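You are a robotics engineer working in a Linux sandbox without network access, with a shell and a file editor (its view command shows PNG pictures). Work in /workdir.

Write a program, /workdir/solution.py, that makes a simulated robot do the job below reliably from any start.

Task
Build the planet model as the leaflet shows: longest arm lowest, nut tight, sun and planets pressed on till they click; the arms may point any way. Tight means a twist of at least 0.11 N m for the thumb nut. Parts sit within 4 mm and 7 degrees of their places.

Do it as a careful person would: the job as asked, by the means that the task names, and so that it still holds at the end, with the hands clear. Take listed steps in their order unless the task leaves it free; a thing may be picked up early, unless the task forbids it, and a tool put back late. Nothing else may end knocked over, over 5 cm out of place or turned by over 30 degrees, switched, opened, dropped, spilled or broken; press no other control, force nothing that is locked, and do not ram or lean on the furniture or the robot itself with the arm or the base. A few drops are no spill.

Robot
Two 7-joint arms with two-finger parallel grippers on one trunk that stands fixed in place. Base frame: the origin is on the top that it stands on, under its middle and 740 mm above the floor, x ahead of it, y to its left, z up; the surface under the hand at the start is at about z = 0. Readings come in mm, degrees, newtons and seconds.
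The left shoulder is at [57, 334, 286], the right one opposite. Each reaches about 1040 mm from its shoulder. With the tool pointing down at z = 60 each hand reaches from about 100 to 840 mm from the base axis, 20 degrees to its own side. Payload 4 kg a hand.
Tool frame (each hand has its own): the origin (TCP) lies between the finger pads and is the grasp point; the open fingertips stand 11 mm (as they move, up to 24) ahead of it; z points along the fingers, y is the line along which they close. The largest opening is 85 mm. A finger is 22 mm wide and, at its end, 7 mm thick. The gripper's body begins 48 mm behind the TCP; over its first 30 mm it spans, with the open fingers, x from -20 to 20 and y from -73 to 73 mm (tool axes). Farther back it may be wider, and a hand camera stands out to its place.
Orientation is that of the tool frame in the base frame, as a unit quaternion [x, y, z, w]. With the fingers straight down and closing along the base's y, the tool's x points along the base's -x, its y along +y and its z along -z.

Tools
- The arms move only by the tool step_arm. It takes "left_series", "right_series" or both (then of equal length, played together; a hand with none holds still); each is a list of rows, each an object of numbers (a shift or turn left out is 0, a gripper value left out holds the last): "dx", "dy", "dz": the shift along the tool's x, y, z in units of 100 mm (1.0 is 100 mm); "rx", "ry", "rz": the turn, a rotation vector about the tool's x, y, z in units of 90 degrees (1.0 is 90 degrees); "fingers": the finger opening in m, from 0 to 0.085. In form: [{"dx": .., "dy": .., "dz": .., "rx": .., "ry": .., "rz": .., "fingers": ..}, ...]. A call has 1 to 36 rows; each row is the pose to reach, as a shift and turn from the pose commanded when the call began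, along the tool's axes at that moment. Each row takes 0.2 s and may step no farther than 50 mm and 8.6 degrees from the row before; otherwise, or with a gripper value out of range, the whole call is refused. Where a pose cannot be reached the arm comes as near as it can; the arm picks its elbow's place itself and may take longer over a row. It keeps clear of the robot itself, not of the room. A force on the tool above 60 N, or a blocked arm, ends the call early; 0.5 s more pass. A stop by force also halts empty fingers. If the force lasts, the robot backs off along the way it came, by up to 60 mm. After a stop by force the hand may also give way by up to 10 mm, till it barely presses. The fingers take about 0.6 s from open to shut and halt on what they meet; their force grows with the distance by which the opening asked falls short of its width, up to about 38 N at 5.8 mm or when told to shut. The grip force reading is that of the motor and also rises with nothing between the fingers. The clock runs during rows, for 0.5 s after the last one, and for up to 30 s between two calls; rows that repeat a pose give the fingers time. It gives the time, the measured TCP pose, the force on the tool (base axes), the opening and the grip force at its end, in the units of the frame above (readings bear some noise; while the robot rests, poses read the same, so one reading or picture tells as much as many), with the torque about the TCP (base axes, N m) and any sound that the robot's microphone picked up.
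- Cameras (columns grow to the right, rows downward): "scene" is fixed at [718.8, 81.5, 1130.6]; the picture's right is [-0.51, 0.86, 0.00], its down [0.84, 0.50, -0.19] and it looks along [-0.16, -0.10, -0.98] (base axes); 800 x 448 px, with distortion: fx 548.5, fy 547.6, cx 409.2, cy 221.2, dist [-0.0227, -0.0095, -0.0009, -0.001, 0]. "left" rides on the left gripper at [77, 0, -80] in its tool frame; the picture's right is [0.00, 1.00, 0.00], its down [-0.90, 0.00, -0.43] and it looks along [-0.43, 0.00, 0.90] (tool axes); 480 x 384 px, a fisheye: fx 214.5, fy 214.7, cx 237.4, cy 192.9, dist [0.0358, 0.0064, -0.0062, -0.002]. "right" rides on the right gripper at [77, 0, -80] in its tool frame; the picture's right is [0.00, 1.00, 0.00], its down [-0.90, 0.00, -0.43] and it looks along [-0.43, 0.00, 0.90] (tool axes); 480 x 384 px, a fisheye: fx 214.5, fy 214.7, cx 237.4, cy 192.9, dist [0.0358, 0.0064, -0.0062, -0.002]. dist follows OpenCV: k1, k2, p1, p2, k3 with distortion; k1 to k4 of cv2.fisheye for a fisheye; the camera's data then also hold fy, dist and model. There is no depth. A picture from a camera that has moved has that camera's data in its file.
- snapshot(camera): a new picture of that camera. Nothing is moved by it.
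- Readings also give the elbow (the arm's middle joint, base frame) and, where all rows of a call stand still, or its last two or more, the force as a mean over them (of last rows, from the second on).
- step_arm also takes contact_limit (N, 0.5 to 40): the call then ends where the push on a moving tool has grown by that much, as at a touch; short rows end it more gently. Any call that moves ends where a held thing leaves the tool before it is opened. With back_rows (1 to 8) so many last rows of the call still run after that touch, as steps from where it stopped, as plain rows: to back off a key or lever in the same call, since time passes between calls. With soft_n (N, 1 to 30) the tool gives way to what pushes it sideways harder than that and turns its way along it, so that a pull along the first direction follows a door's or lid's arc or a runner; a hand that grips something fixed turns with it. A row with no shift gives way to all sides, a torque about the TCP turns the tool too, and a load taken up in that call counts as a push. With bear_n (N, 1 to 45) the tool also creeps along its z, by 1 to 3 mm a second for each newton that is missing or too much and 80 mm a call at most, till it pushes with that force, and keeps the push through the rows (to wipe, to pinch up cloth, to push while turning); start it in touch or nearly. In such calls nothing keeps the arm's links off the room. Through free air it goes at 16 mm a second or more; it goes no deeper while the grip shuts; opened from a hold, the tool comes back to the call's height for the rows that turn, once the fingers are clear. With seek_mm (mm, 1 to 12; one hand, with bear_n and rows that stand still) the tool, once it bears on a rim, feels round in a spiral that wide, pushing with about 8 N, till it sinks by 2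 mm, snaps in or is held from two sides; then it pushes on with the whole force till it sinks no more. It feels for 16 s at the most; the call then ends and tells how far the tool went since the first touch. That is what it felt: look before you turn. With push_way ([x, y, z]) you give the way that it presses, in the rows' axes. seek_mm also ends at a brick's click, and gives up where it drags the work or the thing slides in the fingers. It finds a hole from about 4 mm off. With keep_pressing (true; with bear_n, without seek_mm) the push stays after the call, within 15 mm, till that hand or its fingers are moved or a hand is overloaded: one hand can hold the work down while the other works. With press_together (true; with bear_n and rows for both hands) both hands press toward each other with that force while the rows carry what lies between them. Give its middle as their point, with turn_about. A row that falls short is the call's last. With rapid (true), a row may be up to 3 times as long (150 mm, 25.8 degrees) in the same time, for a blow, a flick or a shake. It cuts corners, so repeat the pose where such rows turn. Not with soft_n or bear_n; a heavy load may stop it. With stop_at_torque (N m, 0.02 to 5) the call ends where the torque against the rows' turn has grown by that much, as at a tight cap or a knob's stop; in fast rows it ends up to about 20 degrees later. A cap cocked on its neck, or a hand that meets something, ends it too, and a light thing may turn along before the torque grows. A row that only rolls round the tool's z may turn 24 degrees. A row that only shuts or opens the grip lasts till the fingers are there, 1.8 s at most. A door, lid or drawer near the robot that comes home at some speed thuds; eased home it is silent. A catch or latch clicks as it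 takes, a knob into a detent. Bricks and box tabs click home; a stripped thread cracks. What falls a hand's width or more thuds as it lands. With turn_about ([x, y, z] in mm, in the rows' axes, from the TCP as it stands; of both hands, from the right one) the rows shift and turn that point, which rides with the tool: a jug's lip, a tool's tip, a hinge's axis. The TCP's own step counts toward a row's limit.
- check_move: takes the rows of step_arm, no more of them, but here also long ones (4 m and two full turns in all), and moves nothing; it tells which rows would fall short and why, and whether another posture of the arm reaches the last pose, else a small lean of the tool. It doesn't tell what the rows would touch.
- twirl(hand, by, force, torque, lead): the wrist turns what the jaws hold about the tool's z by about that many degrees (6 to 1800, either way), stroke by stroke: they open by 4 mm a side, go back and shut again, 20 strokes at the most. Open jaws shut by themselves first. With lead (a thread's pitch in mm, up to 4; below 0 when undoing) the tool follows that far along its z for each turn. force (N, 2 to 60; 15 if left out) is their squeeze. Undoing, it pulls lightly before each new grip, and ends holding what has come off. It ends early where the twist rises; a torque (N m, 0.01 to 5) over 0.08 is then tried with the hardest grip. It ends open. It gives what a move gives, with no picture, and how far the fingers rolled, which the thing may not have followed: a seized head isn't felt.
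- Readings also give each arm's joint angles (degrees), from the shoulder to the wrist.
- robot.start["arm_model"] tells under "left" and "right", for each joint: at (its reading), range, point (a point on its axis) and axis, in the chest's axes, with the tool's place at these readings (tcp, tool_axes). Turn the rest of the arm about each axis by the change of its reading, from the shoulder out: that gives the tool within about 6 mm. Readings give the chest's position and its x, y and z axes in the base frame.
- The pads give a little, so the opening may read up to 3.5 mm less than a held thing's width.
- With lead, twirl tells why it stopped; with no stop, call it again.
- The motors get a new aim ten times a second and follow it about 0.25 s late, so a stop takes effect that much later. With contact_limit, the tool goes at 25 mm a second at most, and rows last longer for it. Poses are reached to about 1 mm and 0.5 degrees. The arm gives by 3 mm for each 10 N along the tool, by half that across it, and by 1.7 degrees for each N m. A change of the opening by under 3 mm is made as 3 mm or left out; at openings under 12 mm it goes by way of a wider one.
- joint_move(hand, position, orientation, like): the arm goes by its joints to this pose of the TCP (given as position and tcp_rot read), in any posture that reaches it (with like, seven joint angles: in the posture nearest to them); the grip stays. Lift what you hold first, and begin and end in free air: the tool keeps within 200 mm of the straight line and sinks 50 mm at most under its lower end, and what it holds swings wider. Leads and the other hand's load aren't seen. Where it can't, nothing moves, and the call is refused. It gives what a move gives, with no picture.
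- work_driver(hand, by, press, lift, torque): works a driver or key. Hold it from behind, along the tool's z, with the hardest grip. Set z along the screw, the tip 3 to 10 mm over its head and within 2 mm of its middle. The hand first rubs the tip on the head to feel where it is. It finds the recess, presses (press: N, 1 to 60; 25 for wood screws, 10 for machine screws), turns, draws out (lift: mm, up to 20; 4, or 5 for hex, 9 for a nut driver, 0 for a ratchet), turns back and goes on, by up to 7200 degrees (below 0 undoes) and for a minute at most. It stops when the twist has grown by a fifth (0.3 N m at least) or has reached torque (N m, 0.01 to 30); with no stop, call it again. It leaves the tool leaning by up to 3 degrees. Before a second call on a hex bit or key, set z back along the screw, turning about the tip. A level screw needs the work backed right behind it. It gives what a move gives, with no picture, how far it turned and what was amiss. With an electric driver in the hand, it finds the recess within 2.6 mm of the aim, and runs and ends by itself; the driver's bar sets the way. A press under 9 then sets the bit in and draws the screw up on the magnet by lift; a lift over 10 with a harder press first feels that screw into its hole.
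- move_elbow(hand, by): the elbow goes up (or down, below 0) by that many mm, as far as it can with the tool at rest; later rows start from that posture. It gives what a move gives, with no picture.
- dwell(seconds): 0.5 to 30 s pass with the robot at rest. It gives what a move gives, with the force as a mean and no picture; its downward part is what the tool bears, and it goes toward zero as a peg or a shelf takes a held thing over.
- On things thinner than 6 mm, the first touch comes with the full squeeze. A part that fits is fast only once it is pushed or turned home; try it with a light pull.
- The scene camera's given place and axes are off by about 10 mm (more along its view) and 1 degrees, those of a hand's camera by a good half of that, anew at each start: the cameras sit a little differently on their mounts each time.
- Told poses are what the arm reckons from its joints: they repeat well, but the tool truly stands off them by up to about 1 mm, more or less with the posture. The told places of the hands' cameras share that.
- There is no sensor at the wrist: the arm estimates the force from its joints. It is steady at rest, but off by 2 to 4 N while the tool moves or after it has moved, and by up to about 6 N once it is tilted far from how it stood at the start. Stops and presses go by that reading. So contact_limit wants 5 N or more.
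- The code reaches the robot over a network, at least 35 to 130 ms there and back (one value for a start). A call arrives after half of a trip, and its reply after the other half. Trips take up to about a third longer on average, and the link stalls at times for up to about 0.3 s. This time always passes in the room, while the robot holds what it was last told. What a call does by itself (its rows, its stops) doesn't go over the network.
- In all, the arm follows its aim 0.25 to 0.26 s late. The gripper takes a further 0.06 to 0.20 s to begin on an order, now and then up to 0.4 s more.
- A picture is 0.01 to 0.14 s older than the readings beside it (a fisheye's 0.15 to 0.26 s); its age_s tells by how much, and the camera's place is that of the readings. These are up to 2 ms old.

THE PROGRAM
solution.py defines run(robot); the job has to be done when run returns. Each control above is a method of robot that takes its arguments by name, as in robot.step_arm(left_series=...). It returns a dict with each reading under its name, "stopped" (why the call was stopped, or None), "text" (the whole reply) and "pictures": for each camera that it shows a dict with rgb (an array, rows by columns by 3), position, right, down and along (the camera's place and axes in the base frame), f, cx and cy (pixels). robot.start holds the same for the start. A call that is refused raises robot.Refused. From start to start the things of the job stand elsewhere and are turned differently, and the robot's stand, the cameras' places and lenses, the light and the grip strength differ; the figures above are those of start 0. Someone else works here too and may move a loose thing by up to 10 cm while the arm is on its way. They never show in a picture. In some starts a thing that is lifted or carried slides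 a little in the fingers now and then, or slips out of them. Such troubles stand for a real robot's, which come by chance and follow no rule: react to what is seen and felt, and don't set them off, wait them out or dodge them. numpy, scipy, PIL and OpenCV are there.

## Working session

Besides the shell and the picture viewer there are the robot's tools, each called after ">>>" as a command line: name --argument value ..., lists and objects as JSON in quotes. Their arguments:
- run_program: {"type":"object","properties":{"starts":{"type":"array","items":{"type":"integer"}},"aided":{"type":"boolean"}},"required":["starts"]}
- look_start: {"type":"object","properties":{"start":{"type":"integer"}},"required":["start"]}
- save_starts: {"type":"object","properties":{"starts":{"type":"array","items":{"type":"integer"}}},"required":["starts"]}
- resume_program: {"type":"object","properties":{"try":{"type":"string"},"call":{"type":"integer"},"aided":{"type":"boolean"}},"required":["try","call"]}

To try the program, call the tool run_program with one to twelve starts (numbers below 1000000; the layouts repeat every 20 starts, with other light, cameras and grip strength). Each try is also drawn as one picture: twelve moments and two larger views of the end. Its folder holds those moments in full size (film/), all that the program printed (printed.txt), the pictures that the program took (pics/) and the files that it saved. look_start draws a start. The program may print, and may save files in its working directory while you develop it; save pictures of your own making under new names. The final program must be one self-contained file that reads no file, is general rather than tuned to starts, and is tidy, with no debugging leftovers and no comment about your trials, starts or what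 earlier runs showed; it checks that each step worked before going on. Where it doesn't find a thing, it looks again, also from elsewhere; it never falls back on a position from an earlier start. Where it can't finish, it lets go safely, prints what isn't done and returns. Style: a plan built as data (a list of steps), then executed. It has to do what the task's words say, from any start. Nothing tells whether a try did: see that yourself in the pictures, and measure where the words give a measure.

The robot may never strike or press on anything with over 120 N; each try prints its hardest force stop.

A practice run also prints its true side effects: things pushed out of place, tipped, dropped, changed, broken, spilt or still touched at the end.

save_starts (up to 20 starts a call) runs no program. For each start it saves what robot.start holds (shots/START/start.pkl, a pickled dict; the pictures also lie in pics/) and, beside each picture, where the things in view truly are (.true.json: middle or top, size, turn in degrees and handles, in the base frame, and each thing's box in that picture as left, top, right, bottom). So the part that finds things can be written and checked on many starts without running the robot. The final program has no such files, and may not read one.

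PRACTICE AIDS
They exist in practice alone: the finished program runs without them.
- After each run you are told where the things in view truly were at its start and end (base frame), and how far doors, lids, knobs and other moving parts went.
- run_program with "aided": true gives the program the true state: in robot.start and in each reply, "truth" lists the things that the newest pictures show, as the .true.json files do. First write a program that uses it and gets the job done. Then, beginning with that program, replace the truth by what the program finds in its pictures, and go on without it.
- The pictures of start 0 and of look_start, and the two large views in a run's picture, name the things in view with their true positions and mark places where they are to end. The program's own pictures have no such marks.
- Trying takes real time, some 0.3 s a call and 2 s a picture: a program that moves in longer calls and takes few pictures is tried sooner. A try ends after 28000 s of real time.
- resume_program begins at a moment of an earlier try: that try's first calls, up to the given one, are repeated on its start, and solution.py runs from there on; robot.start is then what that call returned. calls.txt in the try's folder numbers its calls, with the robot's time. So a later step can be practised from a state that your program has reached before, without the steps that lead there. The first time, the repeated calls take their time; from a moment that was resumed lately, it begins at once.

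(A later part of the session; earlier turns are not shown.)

```bash
cd /workdir/dev; cat p5_room.py p6_model.py | head -c 29000
```

```text
# ---------------------------------------------------------------- the room: table, board, leaflet

WOOD, WOOD_SPREAD = (0.1, 0.25, -0.31), (0.35, 0.06, 0.08)
BOARD_TOP, BOARD_RIM = 8.0, 7.0
LEAFLET_WIDTH, LEAFLET_LENGTH, LEAFLET_LEAN = 430.0, 305.0, 30.0
DIAL_RADIUS, DIAL_TOP, DIAL_RINGS = 85.0, 25.8, (57.4, 78.2)
FIRST_SEAT, POST_TOP, PIN_TOP = 28.0, 140.0, 116.0


def find_dial(views):
    """The middle of the dial, which is darker and bluer than the mat and has a brass boss; or None."""
    best, middle = 0.45, None
    for view in views:
        grid = plan_grid(Pose(at_height(view.eye, 0)), (-650, -650), (650, 650), 4, DIAL_TOP)
        tones = view.tones(grid)
        seen = (~np.isnan(tones)).astype(np.float32)
        boss, face, mat = (ring_mean(np.nan_to_num(tones), *ring) / np.maximum(ring_mean(seen, *ring), 0.3)
                           for ring in ((0, 6), (8, 20), (24, 29)))
        score = np.clip([(face - mat)[..., 2] / 0.25, (mat - face)[..., 0] / 0.25, (mat - boss)[..., 2] / 0.75], 0, 1.2)
        score = score.prod(0) ** (1 / 2) * unit(view.eye - grid)[..., 2] ** 0.5 * ring_mean(seen, 0, 20)[..., 0]
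        if score.max() > best:
            best, middle = score.max(), grid.reshape(-1, 3)[score.argmax()]
    return middle if middle is None else at_height(middle, 0)


def balance_colours(hand, views, dial):
    """Take the mat round the dial as the measure for a camera's brightness and colour cast."""
    ring = joined(*(circle(dial + UP * BOARD_TOP, UP, radius, 90) for radius in (105, 115, 125)))[0]
    tones = np.concatenate([view.tones(ring) for view in views])
    if np.isfinite(tones[:, 0]).sum() > 60:
        hand.mat_tone = hand.mat_tone + np.nanmedian(tones, 0)


def dial_rings(middle):
    return joined(*(circle(middle + UP * DIAL_TOP, UP, radius, 72) for radius in DIAL_RINGS))


def fit_dial(views, middle, rise=0.01):
    """The dial's middle from its two gold rings, and how well they fit."""
    views = [view.variant(thin_lines=True) for view in views]
    return fit_outline(views, lambda p, view: dial_rings(p), middle, (20, 20, rise), (5, 4, 3, 2))


def find_pad(views, side):
    """Where the root of the light strip on a pad's side is, and the pixel at which it is seen."""
    view = views[0]
    root = Pose(view.tool.to_world([11, side * (view.gap / 2 + 3.9), tip_reach(view.gap) - 38.0]), view.tool.R)
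    grid = plan_grid(root @ Pose((0, 0, 0), [[0, 0, 1], [1, 0, 0], [0, 1, 0]]), (-14, -12), (14, 32), 0.1, 0)
    light = np.nan_to_num(sample(np.min([view.whole for view in views], 0), view.project(grid))).mean(-1)
    across_strip, along_strip = np.gradient(cv2.GaussianBlur(light, (0, 0), 3))
    long_edges = cv2.blur(across_strip, (180, 1), anchor=(0, 0))
    score = np.roll(long_edges, 26, 0).clip(0) * np.roll(-long_edges, -26, 0).clip(0) * cv2.blur(along_strip, (1, 36)).clip(0)
    score[:40] = score[-40:] = score[:, 240:] = 0
    return root.p, view.project(grid.reshape(-1, 3)[score.argmax()])


def fit_mount(hand, views):
    """Find how a camera sits on its mount, so that its views of the dial and the pads agree; returns the middle."""
    sightings = []
    for view in views:
        rough = find_dial([view])
        if rough is not None:
            middle, quality = fit_dial([view], rough, rise=20)
            if quality > 0.5:
                sightings.append((view, view.camera().to_local(middle + UP * DIAL_TOP)))
    if len(sightings) < 3:
        raise Trouble(f"the {hand.side} camera does not see the dial well enough")

    def disagreement(numbers, pads):
        dial = [view.camera(numbers[:6]).to_world(local) - [*numbers[6:], DIAL_TOP] for view, local in sightings]
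        pixels = [views[0].project(root, numbers[:6]) - pixel for root, pixel in pads]
        return np.r_[np.ravel(np.divide(dial, (0.35, 0.35, 0.8))), np.ravel(pixels) / 0.25, numbers[:6] / (5, 5, 9, 0.6, 0.6, 0.6)]

    numbers = np.zeros(8)
    for sides in ((), (1, -1), (1, -1)):
        numbers = least_squares(disagreement, numbers, loss="soft_l1", f_scale=2, args=([find_pad(views, side) for side in sides],)).x
        hand.mount_error = numbers[:6]
    return at_height(numbers[6:], 0)


class Room:
    """The fixed things. The bench frame lies under the board's middle, x away from the robot, y along the board."""

    def __init__(self, views, dial, columns):
        self.columns = np.array(columns)
        self.find_board(views, dial)
        grid = plan_grid(self.bench, (-600, -900), (400, 900), 2.5, 0.0)
        self.find_table(self.bench.to_local(grid), likeness(plan_picture(views, grid), WOOD, WOOD_SPREAD))
        self.find_leaflet(views)

    def find_board(self, views, dial):
        grid = plan_grid(Pose(dial), (-650, -650), (650, 650), 2.5, BOARD_TOP)
        mat = (cv2.blur(likeness(plan_picture(views, grid), (0, 0, 0), (0.3, 0.06, 0.06)), (3, 3)) > 0.5).astype(np.uint8)
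        _, labels = cv2.connectedComponents(cv2.morphologyEx(mat, cv2.MORPH_OPEN, np.ones((5, 5), np.uint8)))
        near = np.linalg.norm(grid - dial, axis=-1) < DIAL_RADIUS + 45
        touching = np.bincount(labels[near & (labels > 0)])
        if not touching.any():
            raise Trouble("the board is not to be seen")
        points = grid[np.isin(labels, np.flatnonzero(touching > 0.1 * touching.max()))][:, :2]
        middle, size, angle = cv2.minAreaRect(points.astype(np.float32))
        front = heading(angle + (90 if size[0] > size[1] else 0))
        self.bench = Pose(at_height(middle, 0), turn(UP * bearing(front * np.sign(front[:2] @ middle))))
        self.board = np.array([min(size) / 2 + BOARD_RIM + 1, max(size) / 2 + BOARD_RIM + 1, BOARD_TOP])

    def find_table(self, grid, wood):
        """How far the wooden top was seen to go; walls may stand beyond its ends."""
        wooden = cv2.morphologyEx((wood > 0.5).astype(np.uint8), cv2.MORPH_OPEN, np.ones((9, 9), np.uint8))
        _, labels = cv2.connectedComponents(wooden)
        beside = (np.abs(grid[..., :2]) < self.board[:2] + 30).all(-1) & (labels > 0)
        points = grid[np.isin(labels, labels[beside])][:, :2]
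        self.table = np.array([np.minimum(points.min(0, initial=0), -self.board[:2]),
                               np.maximum(points.max(0, initial=0), self.board[:2])])
        columns = self.bench.to_local(self.columns)[:, 1]
        self.walls = min(self.table[0, 1], columns.min() - 200), max(self.table[1, 1], columns.max() + 100)

    def find_leaflet(self, views):
        """The leaflet's lower edge: a straight stretch of paper of its width, with wood before and beside it."""
        best, width = -np.inf, int(LEAFLET_WIDTH / 2.5)
        for angle in np.arange(-12, 12.1, 1.5):
            frame = self.bench @ Pose((-self.board[0], 0, 0), turn(UP * angle))
            grid = plan_grid(frame, (-220, -520), (30, 520), 2.5, 0.0)
            tones = plan_picture(views, grid)
            paper = likeness(tones, (0.1, 0.06, -0.05), (0.6, 0.08, 0.09)) - likeness(tones, WOOD, WOOD_SPREAD)
            inside, longer = cv2.blur(paper, (width, 5)), cv2.blur(paper, (width + 40, 5))
            beside = (longer * (width + 40) - inside * width) / 40
            score = (inside - 0.4 * beside)[:-5] - inside[5:]
            if score.max() > best:
                row, column = np.unravel_index(score.argmax(), score.shape)
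                best, self.leaflet = score.max(), Pose(grid[row + 3, column], frame.R @ turn([0, -LEAFLET_LEAN, 0]))

    def leaflet_filling(self):
        spots = itertools.product(np.arange(-LEAFLET_WIDTH / 2 + 6, LEAFLET_WIDTH / 2, 11), np.arange(6, LEAFLET_LENGTH, 11))
        points = self.leaflet.to_world([(0, y, z) for y, z in spots])
        return np.column_stack([points, np.full(len(points), 8.0)])

    def floor_height(self, points, margin=0.0):
        return BOARD_TOP * (np.abs(self.bench.to_local(points)[..., :2]) < self.board[:2] + margin).all(-1)

    def floor_distance(self, points):
        return np.minimum(points[..., 2], box_distance(self.bench.to_local(points), -self.board, self.board))

    def wall_distance(self, points):
        """The distance to the leaflet, the walls and the robot's own columns."""
        along = self.bench.to_local(points)[..., 1]
        sheet = box_distance(self.leaflet.to_local(points), np.array([-250, -LEAFLET_WIDTH / 2, -40]),
                             np.array([0, LEAFLET_WIDTH / 2, LEAFLET_LENGTH]))
        column = np.linalg.norm(points[..., None, :2] - self.columns[:, :2], axis=-1).min(-1) - 62
        return np.minimum.reduce([sheet, along - self.walls[0], self.walls[1] - along,
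                                  np.maximum(column, points[..., 2] - 350)])

# ---------------------------------------------------------------- the model's parts, and finding them

HUB_RADIUS, HUB_HEIGHT, BAR_WIDTH = 25.0, 9.1, 12.0
COLLAR_SEAT = FIRST_SEAT + 8 * HUB_HEIGHT + 6.0
NUT_SEAT, THREAD_LENGTH, THREAD_PITCH = COLLAR_SEAT + 13.0, 6.0, 1.0
GRIP_PITCHES = (0, -10, 10, -20, 20, -32, 32, -45, 45, 60)
PLAN_STEP = 1.5
CLEAR_CONTRAST = (0.35, 0.15, 0.2)


class Plan:
    """The table and the board, or else the dial, seen from above at several heights, without the things that are known."""

    def __init__(self, views, room, known, middle, reach, dial=None):
        self.views = [view.without(np.concatenate([known, room.leaflet_filling()])) for view in views]
        self.bench, middle = room.bench, room.bench.to_local(middle)[:2]
        self.low = np.maximum(middle - reach, np.maximum(room.table[0], -room.board[:2] - 260) - 30)
        self.grid = plan_grid(room.bench, self.low, np.minimum(middle + reach, room.table[1] + 30), PLAN_STEP, 0.0)
        self.grid[..., 2] = room.floor_height(self.grid)
        local = room.bench.to_local(self.grid)[..., :2]
        off_board = (np.abs(local) - room.board[:2]).max(-1)
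        self.likely = ((local > room.table[0]) & (local < room.table[1])).all(-1) * np.interp(off_board, (140, 200), (1.0, 0.6))
        self.free, self.pictures = (room.wall_distance(self.grid) > 0).astype(np.uint8), {}
        if dial is not None:
            self.grid[..., 2] = DIAL_TOP
            self.likely = 0.8 * (np.linalg.norm(self.grid[..., :2] - dial[:2], axis=-1) < DIAL_RADIUS)

    def pixels(self, points):
        return (self.bench.to_local(points)[..., :2] - self.low)[..., ::-1] / PLAN_STEP

    def tones(self, height):
        if height not in self.pictures:
            self.pictures[height] = plan_picture(self.views, self.grid + UP * height, 330)
        return np.where(self.free[..., None], self.pictures[height], np.float32("nan"))

    def peaks(self, score, least, apart):
        """The places where a score is at its highest, best first."""
        score = disc(score, 0, 0.2 * apart) * self.likely
        highest = score == ndimage.maximum_filter(score, 2 * int(apart / PLAN_STEP) + 1)
        cells = np.argwhere(highest & (score > least))
        return sorted(((score[tuple(cell)], self.grid[tuple(cell)]) for cell in cells), key=lambda peak: -peak[0])

    def pegs(self):
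        """Small things that stand on the mat, as balls."""
        tones = self.tones(4)
        middle, round_it = seen_mean(tones, 0, 2), seen_mean(tones, 6.5, 9.5)
        score = contrast(middle, round_it) * np.isfinite(middle[..., 0]) * disc(likeness(tones, (-0.15, 0, 0), (0.5, 0.08, 0.08)), 6.5, 9.5) ** 3
        return np.reshape([[*(spot + UP * 4), 4.0] for _, spot in self.peaks(score, 0.4, 6) if spot[2] > 0], (-1, 4))

    def take_out(self, part):
        for ball in part.filling():
            cv2.circle(self.free, self.pixels(ball[:3]).round().astype(int).tolist(), round(ball[3] / PLAN_STEP + 1), 0, -1)


def disc(image, inner, outer):
    return ring_mean(image, inner / PLAN_STEP, outer / PLAN_STEP)


def seen_mean(tones, inner, outer):
    seen = disc(np.isfinite(tones).astype(np.float32), inner, outer)
    return disc(np.nan_to_num(tones), inner, outer) / np.where(seen > 0.4, seen, np.float32("nan"))


def contrast(a, b):
    """From 0 for equal tones towards 1 for clearly different ones."""
    return np.tanh(np.nan_to_num(np.linalg.norm((a - b) / CLEAR_CONTRAST, axis=-1), nan=0.6))


def ring_filling(radius, size, count):
    return np.column_stack([circle(np.zeros(3), UP, radius, count)[0], np.full(count, size)])


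def seen_share(views, points, tone, spread):
    """How much these points have a tone in the views, and the share of them that is visible."""
    tones = np.concatenate([view.tones(points(view.eye)) for view in views])
    visible = np.isfinite(tones[:, 0])
    return likeness(tones, tone, spread).sum() / max(visible.sum(), 1), visible.mean()


class Part:
    """A piece of the model. Its frame lies in the middle of its body, with z along its hole."""

    hole, leeway, least_sure = 0.0, (4, 4, 3, 0.01, 0.01, 0.01), 0.27
    leeway_in_hand = (0.5, 0.15, 0.7, 0.01, 0.01, 0.01)

    def __init__(self, name, radius, half_height, tone, spread):
        self.name, self.radius, self.half_height, self.tone, self.spread = name, radius, half_height, tone, spread
        self.balls, self.depth = np.array([[0, 0, 0, radius]]), min(half_height - 1.5, 9.0)
        self.pose = self.last_seen = self.holder = self.grip = self.taken = self.width = None
        self.mounted = self.clicked = self.stood_upright = False
        self.not_at, self.poor_grips = [], []

    def filling(self, pose=None):
        """Balls (x, y, z, radius) that fill the part."""
        return np.column_stack([(pose or self.pose).to_world(self.balls[:, :3]), self.balls[:, 3]])

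    def colour(self, views, pose):
        """How much of the part's colour is at a pose, and how much of that place the views show."""
        return seen_share(views, lambda eye: circle(pose.p, eye - pose.p, 0.55 * self.radius, 16)[0], self.tone, self.spread)

    def shows_at(self, views, pose):
        colour, seen = self.colour(views, pose)
        return seen > 0.15 and colour > 0.25

    def match(self, plan):
        """How much each place of the plan has this part's colour and hole, and differs from all that is round it."""
        tones = plan.tones(min((9, 13, 24), key=lambda height: abs(height - self.half_height * (2 if self.hole else 1))))
        body = (self.hole and self.hole + 1.5, 0.8 * self.radius)
        inside, near = seen_mean(tones, *body), seen_mean(tones, 0, 2)
        shifts = circle(np.zeros(3), UP, (self.radius + 3.5) / PLAN_STEP, 12)[0][:, :2].round().astype(int)
        apart = np.sort([contrast(np.roll(near, shift, (0, 1)), inside) for shift in shifts], 0)[1:4].mean(0)
        blurred = 0.85 * likeness(tones, 0.65 * np.array(self.tone), self.spread) * (self.radius < 10)
        score = disc(np.maximum(likeness(tones, self.tone, self.spread), blurred), *body) * apart
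        return score * np.clip(0.6 + 0.6 * np.nan_to_num(inside - near)[..., 0], 0.6, 1) if self.hole else score

    def candidates(self, plan):
        return [(score, Pose(spot + UP * self.half_height)) for score, spot in plan.peaks(self.match(plan), 0.2, self.radius)]

    def ways_to_lie(self, pose):
        return [pose]

    def fit_once(self, views, pose, reaches):
        return fit_pose(views, self.outline, pose, self.leeway, reaches)

    def fit(self, views, pose):
        """The part's pose from its outline, beginning with each way in which it may lie there."""
        best, chosen = 0.0, pose
        for guess in self.ways_to_lie(pose):
            fitted, quality = self.fit_once(views, guess, (6, 4, 2.5))
            if quality > best + 0.02:
                best, chosen = quality, fitted
            if best > 0.85:
                break
        return self.fit_once(views, chosen, (2.5, 1.5))

    def search(self, plan):
        """The likeliest pose in a plan, or None; the place where the part was seen last counts for more."""
        sure, chosen = self.least_sure, None
        candidates = [(score * (1.4 if self.last_seen is not None and norm(rough.p - self.last_seen) < 12 else 1), rough)
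                      for score, rough in self.candidates(plan) if all(norm(rough.p - spot) > 10 for spot in self.not_at)]
        for score, rough in sorted(candidates, key=lambda entry: -entry[0])[:6]:
            if score > sure:
                pose, quality = self.fit(best_views(plan.views, rough.p, 3), rough)
                if score * quality > sure:
                    sure, chosen = score * quality, pose
        return chosen

    def fit_in_hand(self, view):
        """Correct how the part sits between the fingers: near where it was taken, unless it has slid."""
        guess, spread = view.tool @ Pose(self.taken, self.grip.R), np.r_[self.leeway_in_hand, 30 / self.radius]
        pose, quality = fit_pose([view], self.outline, guess, spread, (5, 3, 2, 1.5), view.tool.R)
        if quality < 0.55 or norm(pose.p - guess.p) > 1.3:
            tries = [fit_pose([view], self.outline, guess.shifted(view.tool.R[:, 2] * slid), spread * (2.5, 1, 4, 1, 1, 1, 1),
                              (7, 4, 2.5, 1.5), view.tool.R) for slid in (0, 5)]
            pose, quality = max(tries + [(pose, quality - 0.03)], key=lambda entry: entry[1])
            if quality > 0.3:
                self.taken = view.tool.to_local(pose.p)
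        if quality > 0.3:
            self.grip = view.tool.inverse() @ pose
        return quality

    def hole_axes(self):
        return [self.pose.R[:, 2]]

    def grips(self):
        """Ways to take the part as (cost, the tool's pose, width): across its hole, and as nearly along it as can be."""
        for axis in self.hole_axes():
            for yaw, pitch in itertools.product([*range(0, 360, 15), bearing(axis), bearing(-axis)], GRIP_PITCHES):
                R = tool_axes(yaw, pitch)
                left_over = angle_between(axis, -R[:, 2]) + 60 * abs(axis @ R[:, 1])
                for depth, offset in itertools.product(sorted({self.depth, 3.5, 1.0}), (0, -3, 3, -6, 6)):
                    tcp = self.pose.p - R @ [offset, 0, tip_reach(2 * self.radius) - depth]
                    cost = left_over + 0.25 * abs(pitch) + 0.25 * offset ** 2 + 1.5 * (self.depth - depth) + 20 * (depth < 3)
                    yield cost, Pose(tcp, R), 2 * self.radius


class Ball(Part):
    """The socket opens towards -z."""

    def __init__(self, name, radius, tone, spread, socket=2.3, pin_depth=6.0):
        super().__init__(name, radius, radius - 0.3, tone, spread)
        self.body, self.socket, self.pin_depth = radius, socket, pin_depth

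    @property
    def rise(self):
        """How high the mounted ball's middle is over the top of its pin."""
        return self.half_height - self.pin_depth

    def outline(self, eye):
        return sphere_outline(np.zeros(3), self.radius, eye)

    def middle_from_below(self, view, guess):
        """Where the other hand's camera sees the held ball; the two hands disagree by a few millimetres."""
        def body(eye):
            return sphere_outline(np.zeros(3), self.body, eye)

        starts = [guess, *circle(guess, view.eye - guess, 2.5, 6)[0]]
        fits = [fit_pose([view.variant(rgb=view.whole)], body, Pose(start), (2, 2, 2, 0.01, 0.01, 0.01), (6, 4, 3, 2)) for start in starts]
        return max(fits, key=lambda fit: fit[1])[0].p

    def find_socket(self, views, middle):
        """The direction from the ball's middle to a dark spot of the socket's size, or None where none is seen."""
        number = np.arange(1500) + 0.5
        height, angle = 1 - number / 750, number * math.pi * (3 - math.sqrt(5))
        directions = np.column_stack([np.sqrt(1 - height ** 2) * np.cos(angle), np.sqrt(1 - height ** 2) * np.sin(angle), height])
        sunk = self.body - (1.8 if self.holder else 0.5)
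        apart = np.arccos(np.clip(directions @ directions.T, -1, 1)) * sunk / self.socket
        spot, round_it, points = apart < 0.75, (apart > 1.3) & (apart < 2.0), middle + sunk * directions
        darkness, weights = np.zeros(len(points)), np.full(len(points), 0.05)
        for view in views:
            facing = (unit(view.eye - points) * directions).sum(1)
            light = tone_of(sample(view.whole if self.holder else view.rgb, view.project(points)))[:, 0]
            seen = np.isfinite(light) & (facing > 0.25)
            inside, outside = (area @ np.where(seen, light, 0) / np.maximum(area @ seen.astype(float), 1) for area in (spot, round_it))
            weight = facing.clip(0) ** 2 * (spot @ seen.astype(float) > 0.7 * spot.sum(1))
            darkness, weights = darkness + weight * (outside - inside), weights + weight
        darkness /= weights
        if darkness.max() < (0.75 if self.holder else 0.4):
            return None
        return unit(((darkness - 0.7 * darkness.max()).clip(0) * (apart[darkness.argmax()] < 1.5)) @ directions)


class RingedBall(Ball):
    """Saturn: the radius is that of the ring."""

    leeway = (4, 4, 3, 10, 10, 0.01)

    def __init__(self, name, radius, tone, spread):
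        super().__init__(name, radius, tone, spread)
        self.body, self.half_height = 12.0, 11.7
        self.balls = np.concatenate([[[0, 0, 0, self.body]], ring_filling(radius - 2.5, 2.5, 24)])

    def outline(self, eye):
        rim = arc(np.zeros(3), UP, self.radius, eye, 180 if abs(unit(eye)[2]) > 0.65 else 135, 48)
        return joined(rim, arc(np.zeros(3), eye, self.body, UP * eye[2] + 1e-3, 75, 16))

    def ways_to_lie(self, pose):
        return [pose] + [Pose(pose.p, turn(25 * heading(angle))) for angle in range(0, 360, 60)]


class Ring(Part):
    hole, leeway, least_sure = 4.5, (4, 4, 3, 12, 12, 12), 0.13
    leeway_in_hand = (0.6, 0.15, 0.8, 0.5, 4, 0.01)

    def __init__(self, name, radius, half_height, seat, tone, spread):
        super().__init__(name, radius, half_height, tone, spread)
        self.seat, self.balls = seat, ring_filling(radius - half_height + 1, half_height, 10)

    def outline(self, eye):
        return drum_outline(self.radius, self.half_height, self.hole, eye)

    def ways_to_lie(self, pose):
        leaning = [Pose(pose.p + UP * 2, turn(30 * heading(angle))) for angle in range(0, 360, 45)]
        on_edge = [Pose(pose.p + UP * (self.radius - self.half_height), turn(90 * heading(angle))) for angle in range(0, 180, 30)]
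        return [pose] + leaning + on_edge

    def fit_once(self, views, pose, reaches):
        """The fit counts for less where the hole would have to show dark and doesn't."""
        pose, quality = super().fit_once(views, pose, reaches)
        dark = []
        for view in views:
            facing = unit(pose.to_local(view.eye))[2]
            face = pose.to_world(UP * math.copysign(self.half_height, facing))
            hole, rim = (view.tones(circle(face, pose.R[:, 2], radius, 12)[0])[:, 0].mean() for radius in (2, 7.5))
            dark.append(np.clip((rim - hole) / 0.4, 0, 1) if abs(facing) > 0.4 else 0.6)
        return pose, quality * (0.5 + 0.5 * np.mean(np.nan_to_num(dark, nan=0.6)))

    def shows_at(self, views, pose):
        return super().shows_at(views, pose) and fit_pose(views, self.outline, pose, (1, 1, 1.5, 0.01, 0.01, 0.01), (3, 2, 1.5))[1] > 0.44

    def hole_axes(self):
        return [axis for axis in (self.pose.R[:, 2], -self.pose.R[:, 2]) if axis[2] > -0.3]


class Arm(Part):
    """The bar runs along x; at its end the riser carries the pin for the planet."""

    hole, leeway, least_sure = 4.5, (4, 4, 4, 8, 8, 4), 0.18
    leeway_in_hand = (0.7, 0.5, 1.0, 2, 5, 2)

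    def __init__(self, name, level, reach, tone, spread):
        super().__init__(name, HUB_RADIUS, HUB_HEIGHT / 2, (0.1, 0.25, -0.76), (0.7, 0.08, 0.15))
        self.reach, self.bar_tone, self.bar_spread = reach, tone, spread
        self.seat = FIRST_SEAT + (level + 0.5) * HUB_HEIGHT
        self.pin = np.array([reach, 0, PIN_TOP - self.seat])
        bar = [(x, y, 0, 3) for x in np.arange(reach + 3, HUB_RADIUS, -5) for y in (-3, 3)]
        riser = [(reach, 0, z, 3) for z in np.arange(self.pin[2] - 3, 3, -4)]
        self.balls = np.concatenate([ring_filling(20.5, 4.5, 22), ring_filling(12, 4.5, 10), bar, riser])

    def bar_outline(self, eye, start):
        end = self.reach + 5
        return joined(*(line((start, y, z), (end, y, z), int(min(end - start, 100) / 3))
                        for y in (-6, 6) for z in [-2.5 if eye[1] * y > 36 else 2.5]))

    def outline(self, eye):
        return joined(drum_outline(HUB_RADIUS - 0.25, self.half_height - 0.3, self.hole, eye), self.bar_outline(eye, HUB_RADIUS + 3))

    def pin_outline(self, eye):
        """The pin, the riser and the bar's end, counted from the pin's top."""
        foot, cap, root = -UP * 6, -UP * 2, -UP * min(self.pin[2] - 4, 50)
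        points, directions = self.bar_outline(eye + self.pin, max(HUB_RADIUS + 3, self.reach - 30))
        return joined(rod_outline(root, foot, 3, eye, int(norm(root - foot) / 3)), rod_outline(foot + UP, cap, 2, eye, 4),
                      arc(cap, eye - cap, 2, UP, 80, 12), (points - self.pin, directions))

    def shows_at(self, views, pose):
        bar = pose.to_world(line((HUB_RADIUS + 3, 0, 2.5), (self.reach + 4, 0, 2.5), 30)[0])
        colour, seen = seen_share(views, lambda eye: bar, self.bar_tone, self.bar_spread)
        return seen > 0.15 and colour > 0.25

    def ways_to_lie(self, pose):
        return [pose] + [Pose(at_height(pose.p, height), turn(14 * heading(angle)) @ pose.R)
                         for height in (11, 19) for angle in range(0, 360, 90)]

    def bar_scores(self, tones_at, hub):
        """For each whole degree of heading, how much a bar of this arm's colour stands out there."""
        lines = np.array([[(x, y, 0) for x in np.linspace(HUB_RADIUS + 4, self.reach + 4, 30)] for y in (-3, 3, -10, 10)])
        seen = tones_at(hub + np.array([lines @ turn(UP * angle).T for angle in range(360)]))
        edges = likeness(seen[:, :2], self.bar_tone, self.bar_spread) * contrast(seen[:, :2], seen[:, 2:]) ** 2
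        return np.sqrt(edges.mean(-1).prod(1))

    def candidates(self, plan):
        """Brass hubs, each with the headings in which this arm's bar may leave it."""
        tones, found = seen_mean(plan.tones(9), 0, 1), []
        for score, spot in plan.peaks(self.match(plan), 0.25, HUB_RADIUS):
            bar = self.bar_scores(lambda points: sample(tones, plan.pixels(points)), spot)
            for angle in np.flatnonzero((bar == ndimage.maximum_filter1d(bar, 31, mode="wrap")) & (bar > 0.15)):
                found.append((score * bar[angle], Pose(spot + UP * self.half_height, turn(UP * angle))))
        return sorted(found, key=lambda entry: -entry[0])

    def grips(self):
        """By the bar with the camera over the hub, or by the hub's rim; the tool follows the arm's tilt if it can."""
        tilt = rotvec_of(turn_onto(self.pose.R[:, 2], UP))
        post = self.pose.to_world(line((0, 0, 0), UP * (POST_TOP - self.seat), 25)[0])
        places = [(abs(x - 47) / 2, (x, 0, 0), 180, BAR_WIDTH) for x in (47, 40, 55, 70) if x < self.reach - 24]
        places += [(self.reach / 4 + abs(yaw) / 15, (0, 0, 0), yaw, 2 * HUB_RADIUS) for yaw in range(-180, 180, 15)]
        leans = [(level, 0) for level in (0, 0.5, 1)[:1 + 2 * (norm(tilt) > 2)]] + [(0, pitch) for pitch in (12, -12, 24, -24)]
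        for (cost, place, yaw, width), (level, pitch), depth in itertools.product(places, leans, (3.5, 2.5, 1.5)):
            R = turn(level * tilt) @ self.pose.R @ tool_axes(yaw, pitch)
            tip = self.pose.to_world(place) + self.pose.R[:, 2] * (11 * math.sin(math.radians(abs(pitch))) - depth)
            tool, boxes = Pose(tip - R[:, 2] * tip_reach(width), R), gripper_boxes(width)
            meets_post = box_distance(tool.to_local(post)[:, None], boxes[:, :3], boxes[:, 3:]).min() < 7.5
            yield cost + level * norm(tilt) + 1.5 * abs(pitch) + 8 * (3.5 - depth) + 60 * meets_post, tool, width


def model_parts():
    """All parts by name, the easiest to tell first."""
    planets = {  # radius, its pin's distance from the post, tone, spread of the tone
        "Neptune": (10.3, 205, (-0.1, 0.14, 0.68), (0.7, 0.15, 0.2)),
        "Uranus": (10.3, 181, (0.1, -0.64, 0.0), (0.7, 0.2, 0.12)),
        "Saturn": (19.8, 150, (0.2, 0.21, -0.68), (0.7, 0.08, 0.2)),
        "Jupiter": (15.3, 116, (0.1, 0.53, -0.47), (0.7, 0.12, 0.15)),
        "Mars": (7.8, 92, (-0.2, 0.83, -0.08), (0.7, 0.25, 0.15)),
        "Earth": (9.3, 73, (-0.15, -0.44, 0.35), (0.7, 0.2, 0.4)),
        "Venus": (8.6, 54, (0.55, 0.07, -0.04), (0.45, 0.08, 0.1)),
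        "Mercury": (7.3, 36, (-0.55, 0.31, -0.24), (0.5, 0.08, 0.11))}
    parts = [Arm(f"{name} arm", level, *planet[1:]) for level, (name, planet) in enumerate(planets.items())]
    parts += [Ball("sun", 24.0, (0.1, 0.35, -1.05), (0.7, 0.18, 0.25), socket=4.0, pin_depth=13.0)]
    parts += [(RingedBall if name == "Saturn" else Ball)(name, planet[0], *planet[2:]) for name, planet in planets.items()]
    parts[-1:-1] = [Ring("collar", 10.8, 6.0, COLLAR_SEAT, (-0.05, 0.24, -0.68), (0.7, 0.08, 0.16))
```

```bash
cd /workdir/dev; cat p5_room.py p6_model.py | tail -c +29001; cat p7_shop.py
```

```text
,
                    Ring("nut", 13.6, 7.0, NUT_SEAT + THREAD_LENGTH, (-0.7, 0.03, 0.02), (0.5, 0.07, 0.08))]
    return {part.name: part for part in parts}

# ---------------------------------------------------------------- moving about without touching anything

CARRY_HEIGHT = 200.0


def viewing_pose(target, distance, axes, back=10.0, aside=0.0):
    """The tool's pose that shows a point at this distance from the camera, back degrees towards the fingers."""
    ahead = np.array([77 - distance * math.sin(math.radians(back)), aside, distance * math.cos(math.radians(back)) - 80])
    return Pose(target - axes @ ahead, axes)


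class Workshop:
    """The two hands and all that is known about the things around them."""

    def __init__(self, robot):
        readings = {name: value for name, value in robot.start.items() if name.startswith(("left_", "right_"))}
        self.robot, self.hands = robot, [Hand(robot, side, readings) for side in ("left", "right")]
        self.room = self.post = None
        self.parts, self.pegs, self.parked = model_parts(), np.zeros((0, 4)), {}

    def other(self, hand):
        return self.hands[hand is self.hands[0]]

    def nearer_hands(self, point):
        return sorted(self.hands, key=lambda hand: -point[1] * hand.links.column[1])

    def held_by(self, hand):
        return [part for part in self.parts.values() if part.holder is hand]

    def obstacles(self, without=()):
        """Balls (x, y, z, radius) that fill the post, the pegs and all parts that are not held."""
        post = [[*at_height(self.post, z), 4.5] for z in np.arange(POST_TOP - 4, FIRST_SEAT, -5)]
        parts = [part.filling() for part in self.parts.values() if part.pose and not part.holder and part not in without]
        return np.concatenate([post, self.pegs] + parts)

    def ground_distance(self, points):
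        from_post = np.linalg.norm(points[..., :2] - self.post[:2], axis=-1)
        dial = np.maximum(from_post - DIAL_RADIUS - 1, points[..., 2] - np.where(from_post < 28, FIRST_SEAT, DIAL_TOP))
        return np.minimum(self.room.floor_distance(points), dial)

    def gripper_room(self, pose, gap, obstacles):
        """The room that the gripper has at a pose beyond what it needs; the pads need least."""
        boxes = gripper_boxes(gap)
        needed = np.array([1.0] * 4 + [4.0] * 4 + [4.5] * 7)
        corners = pose.to_world(box_points(boxes))
        room = min((self.ground_distance(corners).min(1) - needed + 0.4).min(),
                   (self.room.wall_distance(corners).min(1) - needed - 8).min())
        near = obstacles[np.linalg.norm(obstacles[:, :3] - pose.p + 150 * pose.R[:, 2], axis=1) < 250]
        if len(near):
            gaps = box_distance(pose.to_local(near[:, :3])[:, None], boxes[:, :3], boxes[:, 3:]) - near[:, 3:]
            room = min(room, (gaps - needed).min())
        return room

    def arm_room(self, hand, pose, mind_other=True):
        """The degrees or millimetres that the arm has to spare at a pose; below zero it cannot be there."""
        q = hand.links.solve(pose)
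        if q is None:
            return -99.0
        links = hand.links.middle_line(q)
        room = min(hand.links.slack(q) - 3, self.room.wall_distance(links[:-5]).min() - 75, links[:-5, 2].min() - 90)
        if mind_other and self.other(hand) in self.parked:
            room = min(room, np.linalg.norm(links[:, None] - self.parked[self.other(hand)][1], axis=-1).min() - 140)
        return room

    def load_room(self, balls, obstacles):
        """The room that a part with this filling would have."""
        between = np.linalg.norm(balls[:, None, :3] - obstacles[:, :3], axis=-1) - obstacles[:, 3]
        nearest = [between.min(1), self.ground_distance(balls[:, :3]), self.room.wall_distance(balls[:, :3]) - 8]
        return (np.minimum.reduce(nearest) - balls[:, 3]).min()

    def room_at(self, hand, pose, obstacles, gap=None):
        loads = [self.load_room(part.filling(pose @ part.grip), obstacles) for part in self.held_by(hand)]
        return min([self.gripper_room(pose, hand.gap if gap is None else gap, obstacles)] + loads)

    def can_stay(self, hand, pose, gap=None, room=8):
        return self.arm_room(hand, pose) > 2 and self.room_at(hand, pose, self.obstacles(), gap) > room

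    def is_free(self, hand, way, gap, mind_other=True):
        """Close to things, the hand may only go straight up and down or along its fingers."""
        obstacles, start = self.obstacles(), hand.pose
        least = min(-3, self.arm_room(hand, start, mind_other) - 3)
        for goal in way:
            shift, poses = goal.p - start.p, hand.between(start, goal, 12)
            straight = min(norm(shift[:2]), norm((shift @ goal.R)[:2])) < 4 and turned(goal.R, start.R) < 6
            ends = min(self.room_at(hand, end, obstacles, gap) for end in (start, goal))
            needed = np.clip(ends - 1.5, -np.inf if straight else 5, 12)
            if (any(self.arm_room(hand, pose, mind_other) < least for pose in poses[::-3])
                    or any(self.room_at(hand, pose, obstacles, gap) < needed for pose in poses)):
                return False
            start = goal
        return True

    def ways(self, hand, goal):
        """Lists of poses that lead to a goal: straight, by way of more and more height, and by way of the post."""
        yield [goal]
        start, heights = hand.pose, (130, CARRY_HEIGHT, 260, 330, 420)
        for detour, height, back_first, back_last in itertools.product((False, True), heights, (0, 60), (0, 60, 100)):
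            first, last = backed(start, back_first), backed(goal, back_last)
            up, down = (Pose(at_height(end.p, max(end.p[2], height)), end.R) for end in (first, last))
            over_post = Pose(at_height(self.post, height), tool_axes(self.outward(hand, self.post)))
            way = [first, up] + [over_post] * detour + [down] * (back_last < 100) + [last]
            yield [pose for pose, before in zip(way, [start] + way)
                   if all(norm(pose.p - twin.p) + turned(pose.R, twin.R) > 1 for twin in (before, goal))] + [goal]

    def way_to(self, hand, goal, gap=None, mind_other=True):
        return next((way for way in self.ways(hand, goal) if self.is_free(hand, way, max(hand.gap, gap or 0), mind_other)), None)

    def elbow_leeway(self, hand, way):
        """How far the elbow may swing out on a way without coming near a wall or straightening the wrist."""
        postures = [q for q in map(hand.links.solve, [hand.pose] + hand.path(way)) if q is not None]
        from_walls = [self.room.wall_distance(hand.links.forward(q)[1][3]) - 85 for q in postures]
        from_flipping = [5 * (q[5] - 10) for q in postures if q[5] * math.cos(math.radians(q[4])) < 12]
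        return min(from_walls + from_flipping + [160.0])

    def travel(self, hand, goal, gap=None, mind_other=True):
        if mind_other:
            self.park(self.other(hand))
        way = self.way_to(hand, goal, gap, mind_other)
        if not way:
            raise Trouble(f"the {hand.side} hand has no free way to {goal.p.round()}")
        hand.move(*way, gap=gap, leeway=self.elbow_leeway(hand, way))

    def park_at(self, hand, pose):
        """Set where a hand waits while the other one works."""
        self.parked[hand] = pose, hand.links.middle_line(hand.links.solve(pose))

    @contextlib.contextmanager
    def parked_at(self, hand, pose):
        usual = self.parked[hand]
        self.park_at(hand, pose)
        try:
            yield
        finally:
            self.parked[hand] = usual

    def park(self, hand):
        pose = self.parked[hand][0]
        if norm(pose.p - hand.pose.p) > 10:
            self.travel(hand, pose, mind_other=False)

    def outward(self, hand, point):
        """The yaw at which the camera faces away from the shoulder and the last joint is at its middle."""
        return bearing(point - hand.links.column)

    def look_at(self, point, distance, hands=None, yaw=None, aside=0.0):
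        """A list with a view of a point from above, by the first hand and pose that can give it; or an empty one."""
        for pitch, farther, swing in itertools.product((0, 20, 40, -20), (0, 40, 100), (0, 45, -45, 90, -90, 140, -140)):
            for hand in hands or self.nearer_hands(point):
                axes = tool_axes((self.outward(hand, point) if yaw is None else yaw) + swing, pitch)
                pose, gap = viewing_pose(point, distance + farther, axes, aside=aside), None if self.held_by(hand) else 85
                if self.can_stay(hand, pose, gap) and self.way_to(hand, pose, gap):
                    self.travel(hand, pose, gap)
                    return [hand.look()]
        return []

    def choose_parking(self):
        for hand in self.hands:
            angles = np.sign(hand.links.column[1]) * np.array([30, 15, 0])
            poses = (Pose(hand.links.column + 320 * heading(angle) + UP * 440, tool_axes(angle)) for angle in angles)
            self.park_at(hand, next((pose for pose in poses if self.can_stay(hand, pose, 85)), hand.pose))

    def find_room(self):
        """Find the model's base, the board and the leaflet, and turn both cameras outward."""
        views = [View(hand, self.robot.start["pictures"][hand.side]) for hand in self.hands]
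        for hand in self.hands:
            hand.swing_to(Pose(at_height(hand.pose.p, 350), tool_axes(self.outward(hand, hand.pose.p))))
            views.append(hand.look())
        self.post = find_dial(views)
        if self.post is None:
            raise Trouble("the model's base is not to be seen")
        for hand in self.hands:
            balance_colours(hand, [view for view in views if view.hand is hand], self.post)
        self.room = Room(views, self.post, [hand.links.column for hand in self.hands] + [np.zeros(3)])
        self.choose_parking()
        return views

    def calibrate(self, hand):
        """Look at the dial from several sides to learn how this hand's camera truly sits."""
        views, dial = [], self.post + UP * DIAL_TOP
        for yaw, pitch, distance, back, aside in ((70, 0, 260, 10, 0), (0, 0, 260, 15, -110), (0, 0, 200, 0, 0),
                                                  (0, 0, 260, 15, 110), (0, 25, 260, 15, 0), (-70, 0, 340, 10, 0),
                                                  (-70, 0, 210, 5, 0)):
            pose = viewing_pose(dial, distance, tool_axes(self.outward(hand, dial) + yaw, pitch), back, aside)
            if self.can_stay(hand, pose) and self.way_to(hand, pose):
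                self.travel(hand, pose)
                views.append(hand.look())
        self.post = fit_mount(hand, views)
        balance_colours(hand, views, self.post)
        return views

    def survey(self, hand, distance=290.0, rows=5):
        """Views of the board and the table round it, on this hand's side."""
        depth, length, _ = self.room.board
        spots = [(x, y) for number, y in enumerate(np.linspace(-length - 70, length + 30, rows))
                 for x in (-depth - 30, depth - 60)[::1 if number % 2 else -1]]
        points = [self.room.bench.to_world([x, y, 0]) for x, y in spots]
        points = [point for point in points if self.nearer_hands(point)[0] is hand]
        return [view for point in points[::1 if hand.side == "left" else -1] for view in self.look_at(point, distance)]
```

```bash
cd /workdir/dev; cat p8_skills.py
```

```text
# ---------------------------------------------------------------- finding, taking and turning over parts

OPENING = 16.0
MOST_LEAN = 47.0
GOOD_GRASP = 25.0


Grasp = collections.namedtuple("Grasp", "cost hand pose width")


class NoRoom(Trouble):
    """Other things keep the gripper from a part."""


class Handling(Workshop):
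    def loose_parts(self):
        return [part for part in self.parts.values() if not part.mounted and not part.holder]

    def base_filling(self, radius):
        spots = [(x, y) for x, y in itertools.product(range(-80, 81, 8), repeat=2) if math.hypot(x, y) < radius - 5]
        return np.array([[*(self.post + (x, y, DIAL_TOP - 8)), 8.0] for x, y in spots])

    def ground(self, part):
        """A part cannot lie deeper than on the dial, the mat or the table."""
        on_dial = norm((part.pose.p - self.post)[:2]) < DIAL_RADIUS - 8
        lowest = (DIAL_TOP if on_dial else self.room.floor_height(part.pose.p, -8)) + part.half_height
        part.pose = part.pose.shifted(UP * max(0.0, lowest - part.pose.p[2]))

    def search_plan(self, plan, parts):
        for part in parts:
            part.pose = part.search(plan)
            if part.pose:
                self.ground(part)
                plan.take_out(part)

    def find(self, views, wanted, middle, reach):
        """Search the views for these loose parts, within reach of a point; those not found become unknown."""
        for part in wanted:
            part.last_seen, part.pose = part.pose.p if part.pose else part.last_seen, None
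        self.pegs = self.pegs[np.abs(self.room.bench.to_local(self.pegs[:, :3]) - self.room.bench.to_local(middle)).max(1) > reach / 2]
        for arms in (True, False):
            plan = Plan(views, self.room, np.concatenate([self.obstacles(), self.base_filling(DIAL_RADIUS)]), middle, reach)
            self.search_plan(plan, [part for part in wanted if isinstance(part, Arm) == arms])
        pegs = plan.pegs()
        self.pegs = np.concatenate([self.pegs, pegs[np.linalg.norm(pegs[:, :2] - middle[:2], axis=1) < 0.7 * reach]])
        missing = [part for part in wanted if not part.pose]
        if missing and norm(middle - self.post) < reach + DIAL_RADIUS:
            known = np.concatenate([self.obstacles(), self.base_filling(HUB_RADIUS + 5)])
            self.search_plan(Plan(views, self.room, known, self.post, 2 * DIAL_RADIUS, self.post), missing)

    def take_stock(self):
        """Calibrate both cameras, look over the whole table and find every part."""
        views = self.find_room()
        for hand in self.hands:
            views += self.calibrate(hand) + self.survey(hand)
        self.room = Room(views, self.post, self.room.columns)
        self.find(views, self.loose_parts(), self.post, 1400)

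    def is_gone(self, views, part):
        others = self.obstacles(without=[part])
        colour, seen = part.colour([view.without(others) for view in views], part.pose)
        return seen > 0.5 and colour < 0.2

    def review(self, views, part, middle, reach=170.0):
        """Find a part anew, and with it any neighbour that is no longer where it was."""
        moved = [other for other in self.loose_parts()
                 if other is part or not other.pose or norm(other.pose.p - middle) < reach and self.is_gone(views, other)]
        self.find(views, moved, middle, reach)

    def search_for(self, part):
        """Look for a lost part round where it was, and then all over the table and from all sides under the model."""
        if part.last_seen is not None:
            views = [view for aside in (-70, 70) for view in self.look_at(at_height(part.last_seen, 0), 300, aside=aside)]
            self.review(views, part, part.last_seen, 260)
        for distance, rows in ((290, 5), (220, 8)):
            if not part.pose:
                views = [view for hand in self.hands for view in self.survey(hand, distance, rows)]
                views += [view for angle in range(distance, distance + 360, 90) for view in self.look_at(self.post + 70 * heading(angle), distance)]
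                self.review(views, part, self.post, 1400)
        if not part.pose:
            part.not_at.clear()
            raise Trouble(f"{part.name} is nowhere to be seen")

    def locate(self, part):
        """Measure from close by how a loose part lies; returns the views."""
        for _ in range(4):
            if not part.pose:
                self.search_for(part)
            before, grasp = part.pose, self.choose_grasp(part, rough=True)
            hands, yaw = ([grasp.hand], yaw_of(grasp.pose.R)) if grasp else (None, None)
            views = [view for aside in (-50, 50) for view in self.look_at(before.p, 165, hands, yaw, aside) or self.look_at(before.p, 165)]
            self.review(views, part, before.p)
            if part.pose and norm(part.pose.p - before.p) < 25:
                if isinstance(part, Ball):
                    self.orient_ball(part, views, before)
                return views
            part.not_at.append(before.p)
        raise Trouble(f"{part.name} is not where it seemed to be")

    def orient_ball(self, ball, views, before):
        """A socket that does not show from above points downward: as it did before, or straight down."""
        others = self.obstacles(without=[ball])
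        socket = ball.find_socket([view.without(others) for view in views], ball.pose.p)
        if socket is not None:
            ball.pose = Pose(ball.pose.p, turn_onto(-UP, socket))
        elif not isinstance(ball, RingedBall):
            axis = before.R[:, 2] if before.R[2, 2] < 0.93 else UP
            ball.pose = Pose(ball.pose.p, turn_onto(UP, unit(at_height(axis, max(axis[2], 0.45)))))

    def pin_of(self, part):
        """The top of the pin or post that a part goes on."""
        arm = self.parts.get(f"{part.name} arm")
        return arm.pose.to_world(arm.pin) if arm else at_height(self.post, POST_TOP)

    def reach_over(self, hand, point):
        """The room that an arm has with its tool pointing down at a point."""
        return self.arm_room(hand, Pose(point + UP * 25, tool_axes(self.outward(hand, point))))

    def choose_grasp(self, part, rough=False, ignoring=()):
        """The best way to take a part that the gripper has room for, or None."""
        others, everything = self.obstacles(without=[part, *ignoring]), self.obstacles(without=ignoring)
        handicap = {hand: 6 * rank + 50 * (self.reach_over(hand, self.pin_of(part)) < 7)
                    for rank, hand in enumerate(self.nearer_hands(part.pose.p))}
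        best, chosen = np.inf, None
        for cost, pose, width in sorted(part.grips(), key=lambda grip: grip[0]):
            if cost >= best or rough and best < GOOD_GRASP:
                break
            cost += 25 * sum(turned(pose.R, R) < 25 for R in part.poor_grips)
            tight = pose.shifted(UP * 3 * rough)
            if cost >= best or min(self.gripper_room(tight, width, others), self.gripper_room(tight, width + OPENING, everything)) < 0:
                continue
            cost += 3 * max(0, 6 - self.gripper_room(pose.shifted(UP * 6), width + OPENING, others))
            for hand in self.hands:
                total = cost + handicap[hand] + (turned(pose.R, hand.pose.R) if norm(hand.pose.p - pose.p) < 200 else 180) / 30
                if total < best:
                    slack = min(self.arm_room(hand, backed(pose, by)) for by in (0, 45, 145))
                    total += max(0, 25 - slack) / 3
                    if slack > 2 and total < best and min(self.gripper_room(backed(pose, by), width + OPENING, everything) for by in (15, 30, 45)) > 0:
                        best, chosen = total, Grasp(total, hand, pose, width)
        return chosen

    def pick(self, part):
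        views = self.locate(part)
        grasp = self.choose_grasp(part)
        if not grasp:
            self.pegs = self.pegs[np.linalg.norm(self.pegs[:, :3] - part.pose.p, axis=1) > 60]
            grasp = self.choose_grasp(part)
        if not grasp:
            raise NoRoom(f"there is no room to take {part.name}")
        _, hand, pose, width = grasp
        part.poor_grips.append(pose.R)
        self.travel(hand, backed(pose, 45), width + OPENING)
        view, planned = hand.look(), part.pose
        if self.is_gone([view], part):
            part.last_seen, part.pose, part.poor_grips = planned.p, None, []
            raise Trouble(f"{part.name} has been moved")
        others = self.obstacles(without=[part])
        part.pose = part.fit_once([seen.without(others) for seen in views + [view]], planned, (2.5, 1.5))[0]
        pose = pose.shifted(at_height(part.pose.p - planned.p, 0))
        if isinstance(part, Ball) and angle_between(part.pose.R[:, 2], UP) < 5:
            part.pose = Pose(part.pose.p)
        hand.move(backed(pose, 22))
        touched = hand.feel(pose, 7)["stopped"]
        if touched and norm(hand.pose.p - pose.p) > 2.5:
            hand.move(backed(pose, 45))
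            raise Trouble(f"the fingers met something beside {part.name}")
        hand.settle(backed(hand.pose, 0.7) if touched else pose, 0.7)
        hand.fingers(0)
        if not width - 3.8 < hand.gap < width + 1.8:
            held = hand.gap
            hand.fingers(width + OPENING)
            hand.move(backed(pose, 45))
            part.not_at += [part.pose.p] * (held < 9)
            raise Trouble(f"the fingers shut to {held:.0f} mm instead of holding {part.name}")
        part.holder, part.width, part.grip = hand, hand.gap, hand.pose.inverse() @ part.pose
        part.grip.p[1] *= isinstance(part, Arm) and width == BAR_WIDTH
        part.taken, part.stood_upright = part.grip.p, part.pose.R[2, 2] > 0.985
        part.not_at.clear()
        self.lift(hand)
        part.poor_grips.clear()

    def lift(self, hand, by=45.0):
        """Straight up if that is free, else back along the fingers."""
        ways = [[hand.pose.shifted(UP * by)], [hand.pose.shifted(UP * 2), backed(hand.pose, by).shifted(UP * 2)]]
        hand.move(*next((way for way in ways if self.is_free(hand, way, hand.gap)), ways[1]))
        self.check_hold(hand)

    def check_hold(self, hand):
        for part in self.held_by(hand):
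            if hand.gap < part.width - 3.0:
                part.last_seen, part.pose, part.holder = hand.pose.p, None, None
                raise Trouble(f"{part.name} slipped out of the fingers")

    def let_go(self, part, resting, opening=OPENING):
        """Open a little so that the part comes to rest between the fingers, then further, and draw back."""
        hand = part.holder
        part.pose, part.holder = resting, None
        hand.fingers(max(part.width + 4, 12), 4)
        hand.fingers(part.width + opening)
        self.lift(hand)

    def showing_poses(self, ball):
        """Poses in which the hands face each other, with a held ball before the free hand's camera."""
        holder, viewer = ball.holder, self.other(ball.holder)
        side, obstacles = np.sign(holder.links.column[1]), self.obstacles()
        for y, x, height in itertools.product((0, -80, 80), (450, 510, 390, 570), (250, 310, 370)):
            frame = Pose((x, y, height), turn([0, 25, 0]))
            looking, axes = frame @ Pose((0, side * 60, 0), tool_axes(side * 90, 90)), frame.R @ tool_axes(-side * 90, 80)
            showing = Pose(looking.to_world([62, 0, -15 + 2 * max(0, ball.radius - 12)]) - axes @ ball.grip.p, axes)
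            if (all(self.arm_room(hand, pose, False) > 8 and self.room_at(hand, pose, obstacles, gap) > 15
                    for hand, pose, gap in ((holder, showing, None), (viewer, looking, 85), (viewer, backed(looking, 110), 85)))
                    and self.way_to(holder, showing) and self.way_to(viewer, backed(looking, 110), 85, False)):
                return showing, looking
        raise Trouble(f"there is no room to look under {ball.name}")

    def inspect_socket(self, ball):
        """Show a held ball to the other hand's camera, to see which way its socket points."""
        holder, viewer = ball.holder, self.other(ball.holder)
        showing, looking = self.showing_poses(ball)
        self.travel(holder, showing)
        ball.fit_in_hand(holder.look())
        self.travel(viewer, backed(looking, 110), 85, mind_other=False)
        viewer.move(looking)
        view = viewer.look()
        viewer.move(backed(looking, 110))
        self.check_hold(holder)
        socket = ball.find_socket([view], ball.middle_from_below(view, (holder.pose @ ball.grip).p))
        if socket is None:
            axis = ball.grip.R[:, 2]
            ball.grip, ball.stood_upright = Pose(ball.grip.p, turn_onto(UP, unit(at_height(axis + [1e-3, 0, 0], max(axis[2], 0.0))))), False
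        elif angle_between(socket @ holder.pose.R, -ball.grip.R[:, 2]) > 16 or not ball.stood_upright:
            ball.grip, ball.stood_upright = Pose(ball.grip.p, turn_onto(-UP, socket @ holder.pose.R)), False

    def righted(self, part):
        """The tool's axes and height that leave a held part on the mat as nearly upright as the fingers allow."""
        axis = part.grip.R[:, 2] * (np.sign(-part.grip.R[2, 2]) if isinstance(part, Ring) else 1)
        righting = rotvec_of(turn_onto(axis, -UP))
        may_fall = 3.5 if norm(righting) > 45 or not isinstance(part, Ball) else -0.4
        for share in np.linspace(min(1, 50 / (norm(righting) + 1e-6)), 0, 20):
            R = POINTING_DOWN @ turn(share * righting)
            balls = part.filling(Pose(np.zeros(3), R) @ part.grip)
            lowest_part, lowest_finger = (balls[:, 2] - balls[:, 3]).min(), (box_points(gripper_boxes(part.width + 4)) @ R.T)[..., 2].min()
            if lowest_part - lowest_finger < may_fall:
                break
        height = BOARD_TOP - min(lowest_part + 0.3, lowest_finger - 0.6)
        return R, height, height + lowest_part - BOARD_TOP

    def roomy_spots(self, hand):
        """Spots of the mat, first those that are free all round, handy for both hands and near this one."""
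        spots = plan_grid(self.room.bench, 35 - self.room.board[:2], self.room.board[:2] - 35, 35, BOARD_TOP).reshape(-1, 3)
        obstacles = self.obstacles()
        apart = np.linalg.norm(spots[:, None, :2] - obstacles[:, :2], axis=-1)
        roomy = np.minimum.reduce([apart.min(1) * 3, apart[:, obstacles[:, 2] > 20].min(1), self.room.wall_distance(spots) - 40,
                                   np.linalg.norm(spots - self.post, axis=1) - DIAL_RADIUS])
        awkward = sum((np.abs(np.linalg.norm(spots - either.links.column, axis=1) - 510) - 130).clip(0) for either in self.hands)
        merit = roomy.clip(max=110) - awkward / 5 - np.linalg.norm(spots - hand.pose.p, axis=1) / 25
        return spots[np.argsort(-merit - 999 * (roomy > 30))][:50]

    def regrasp_cost(self, part, pose):
        """How good the next grasp of a held part would be if it lay at this pose."""
        held = part.holder
        part.holder, part.pose = None, pose
        grasp = self.choose_grasp(part)
        part.holder = held
        return grasp.cost if grasp else 999.0

    def set_down(self, part):
        """Put a held part on the mat, more upright than it was, where it can be taken better."""
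        hand, obstacles = part.holder, self.obstacles()
        R, height, fall = self.righted(part)
        choices = []
        for spot, yaw in itertools.product(self.roomy_spots(hand), (0, 180, 90, -90, 45, -45, 135, -135)):
            axes = turn(UP * (self.outward(hand, spot) + yaw)) @ R
            pose = Pose(at_height(spot - axes @ part.grip.p, height), axes)
            if (sum(spot is choice[1] for choice in choices) < 3 and self.arm_room(hand, pose) > 8
                    and self.room_at(hand, pose.shifted(UP * 6), obstacles, part.width + OPENING) > 4
                    and self.can_stay(hand, pose.shifted(UP * 30), room=15) and self.way_to(hand, pose.shifted(UP * 15))):
                choices.append((self.regrasp_cost(part, (pose @ part.grip).shifted(-UP * fall)), spot, pose))
                if choices[-1][0] < GOOD_GRASP + 3 * len(choices) or len(choices) > 20:
                    break
        if not choices:
            raise Trouble(f"there is no room to put {part.name} down")
        pose = min(choices, key=lambda choice: choice[0])[2]
        self.travel(hand, pose.shifted(UP * 15))
        hand.move(pose.shifted(UP * 5))
        hand.feel(pose, 6, 1.5)
        self.let_go(part, (hand.pose @ part.grip).shifted(-UP * fall))
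```

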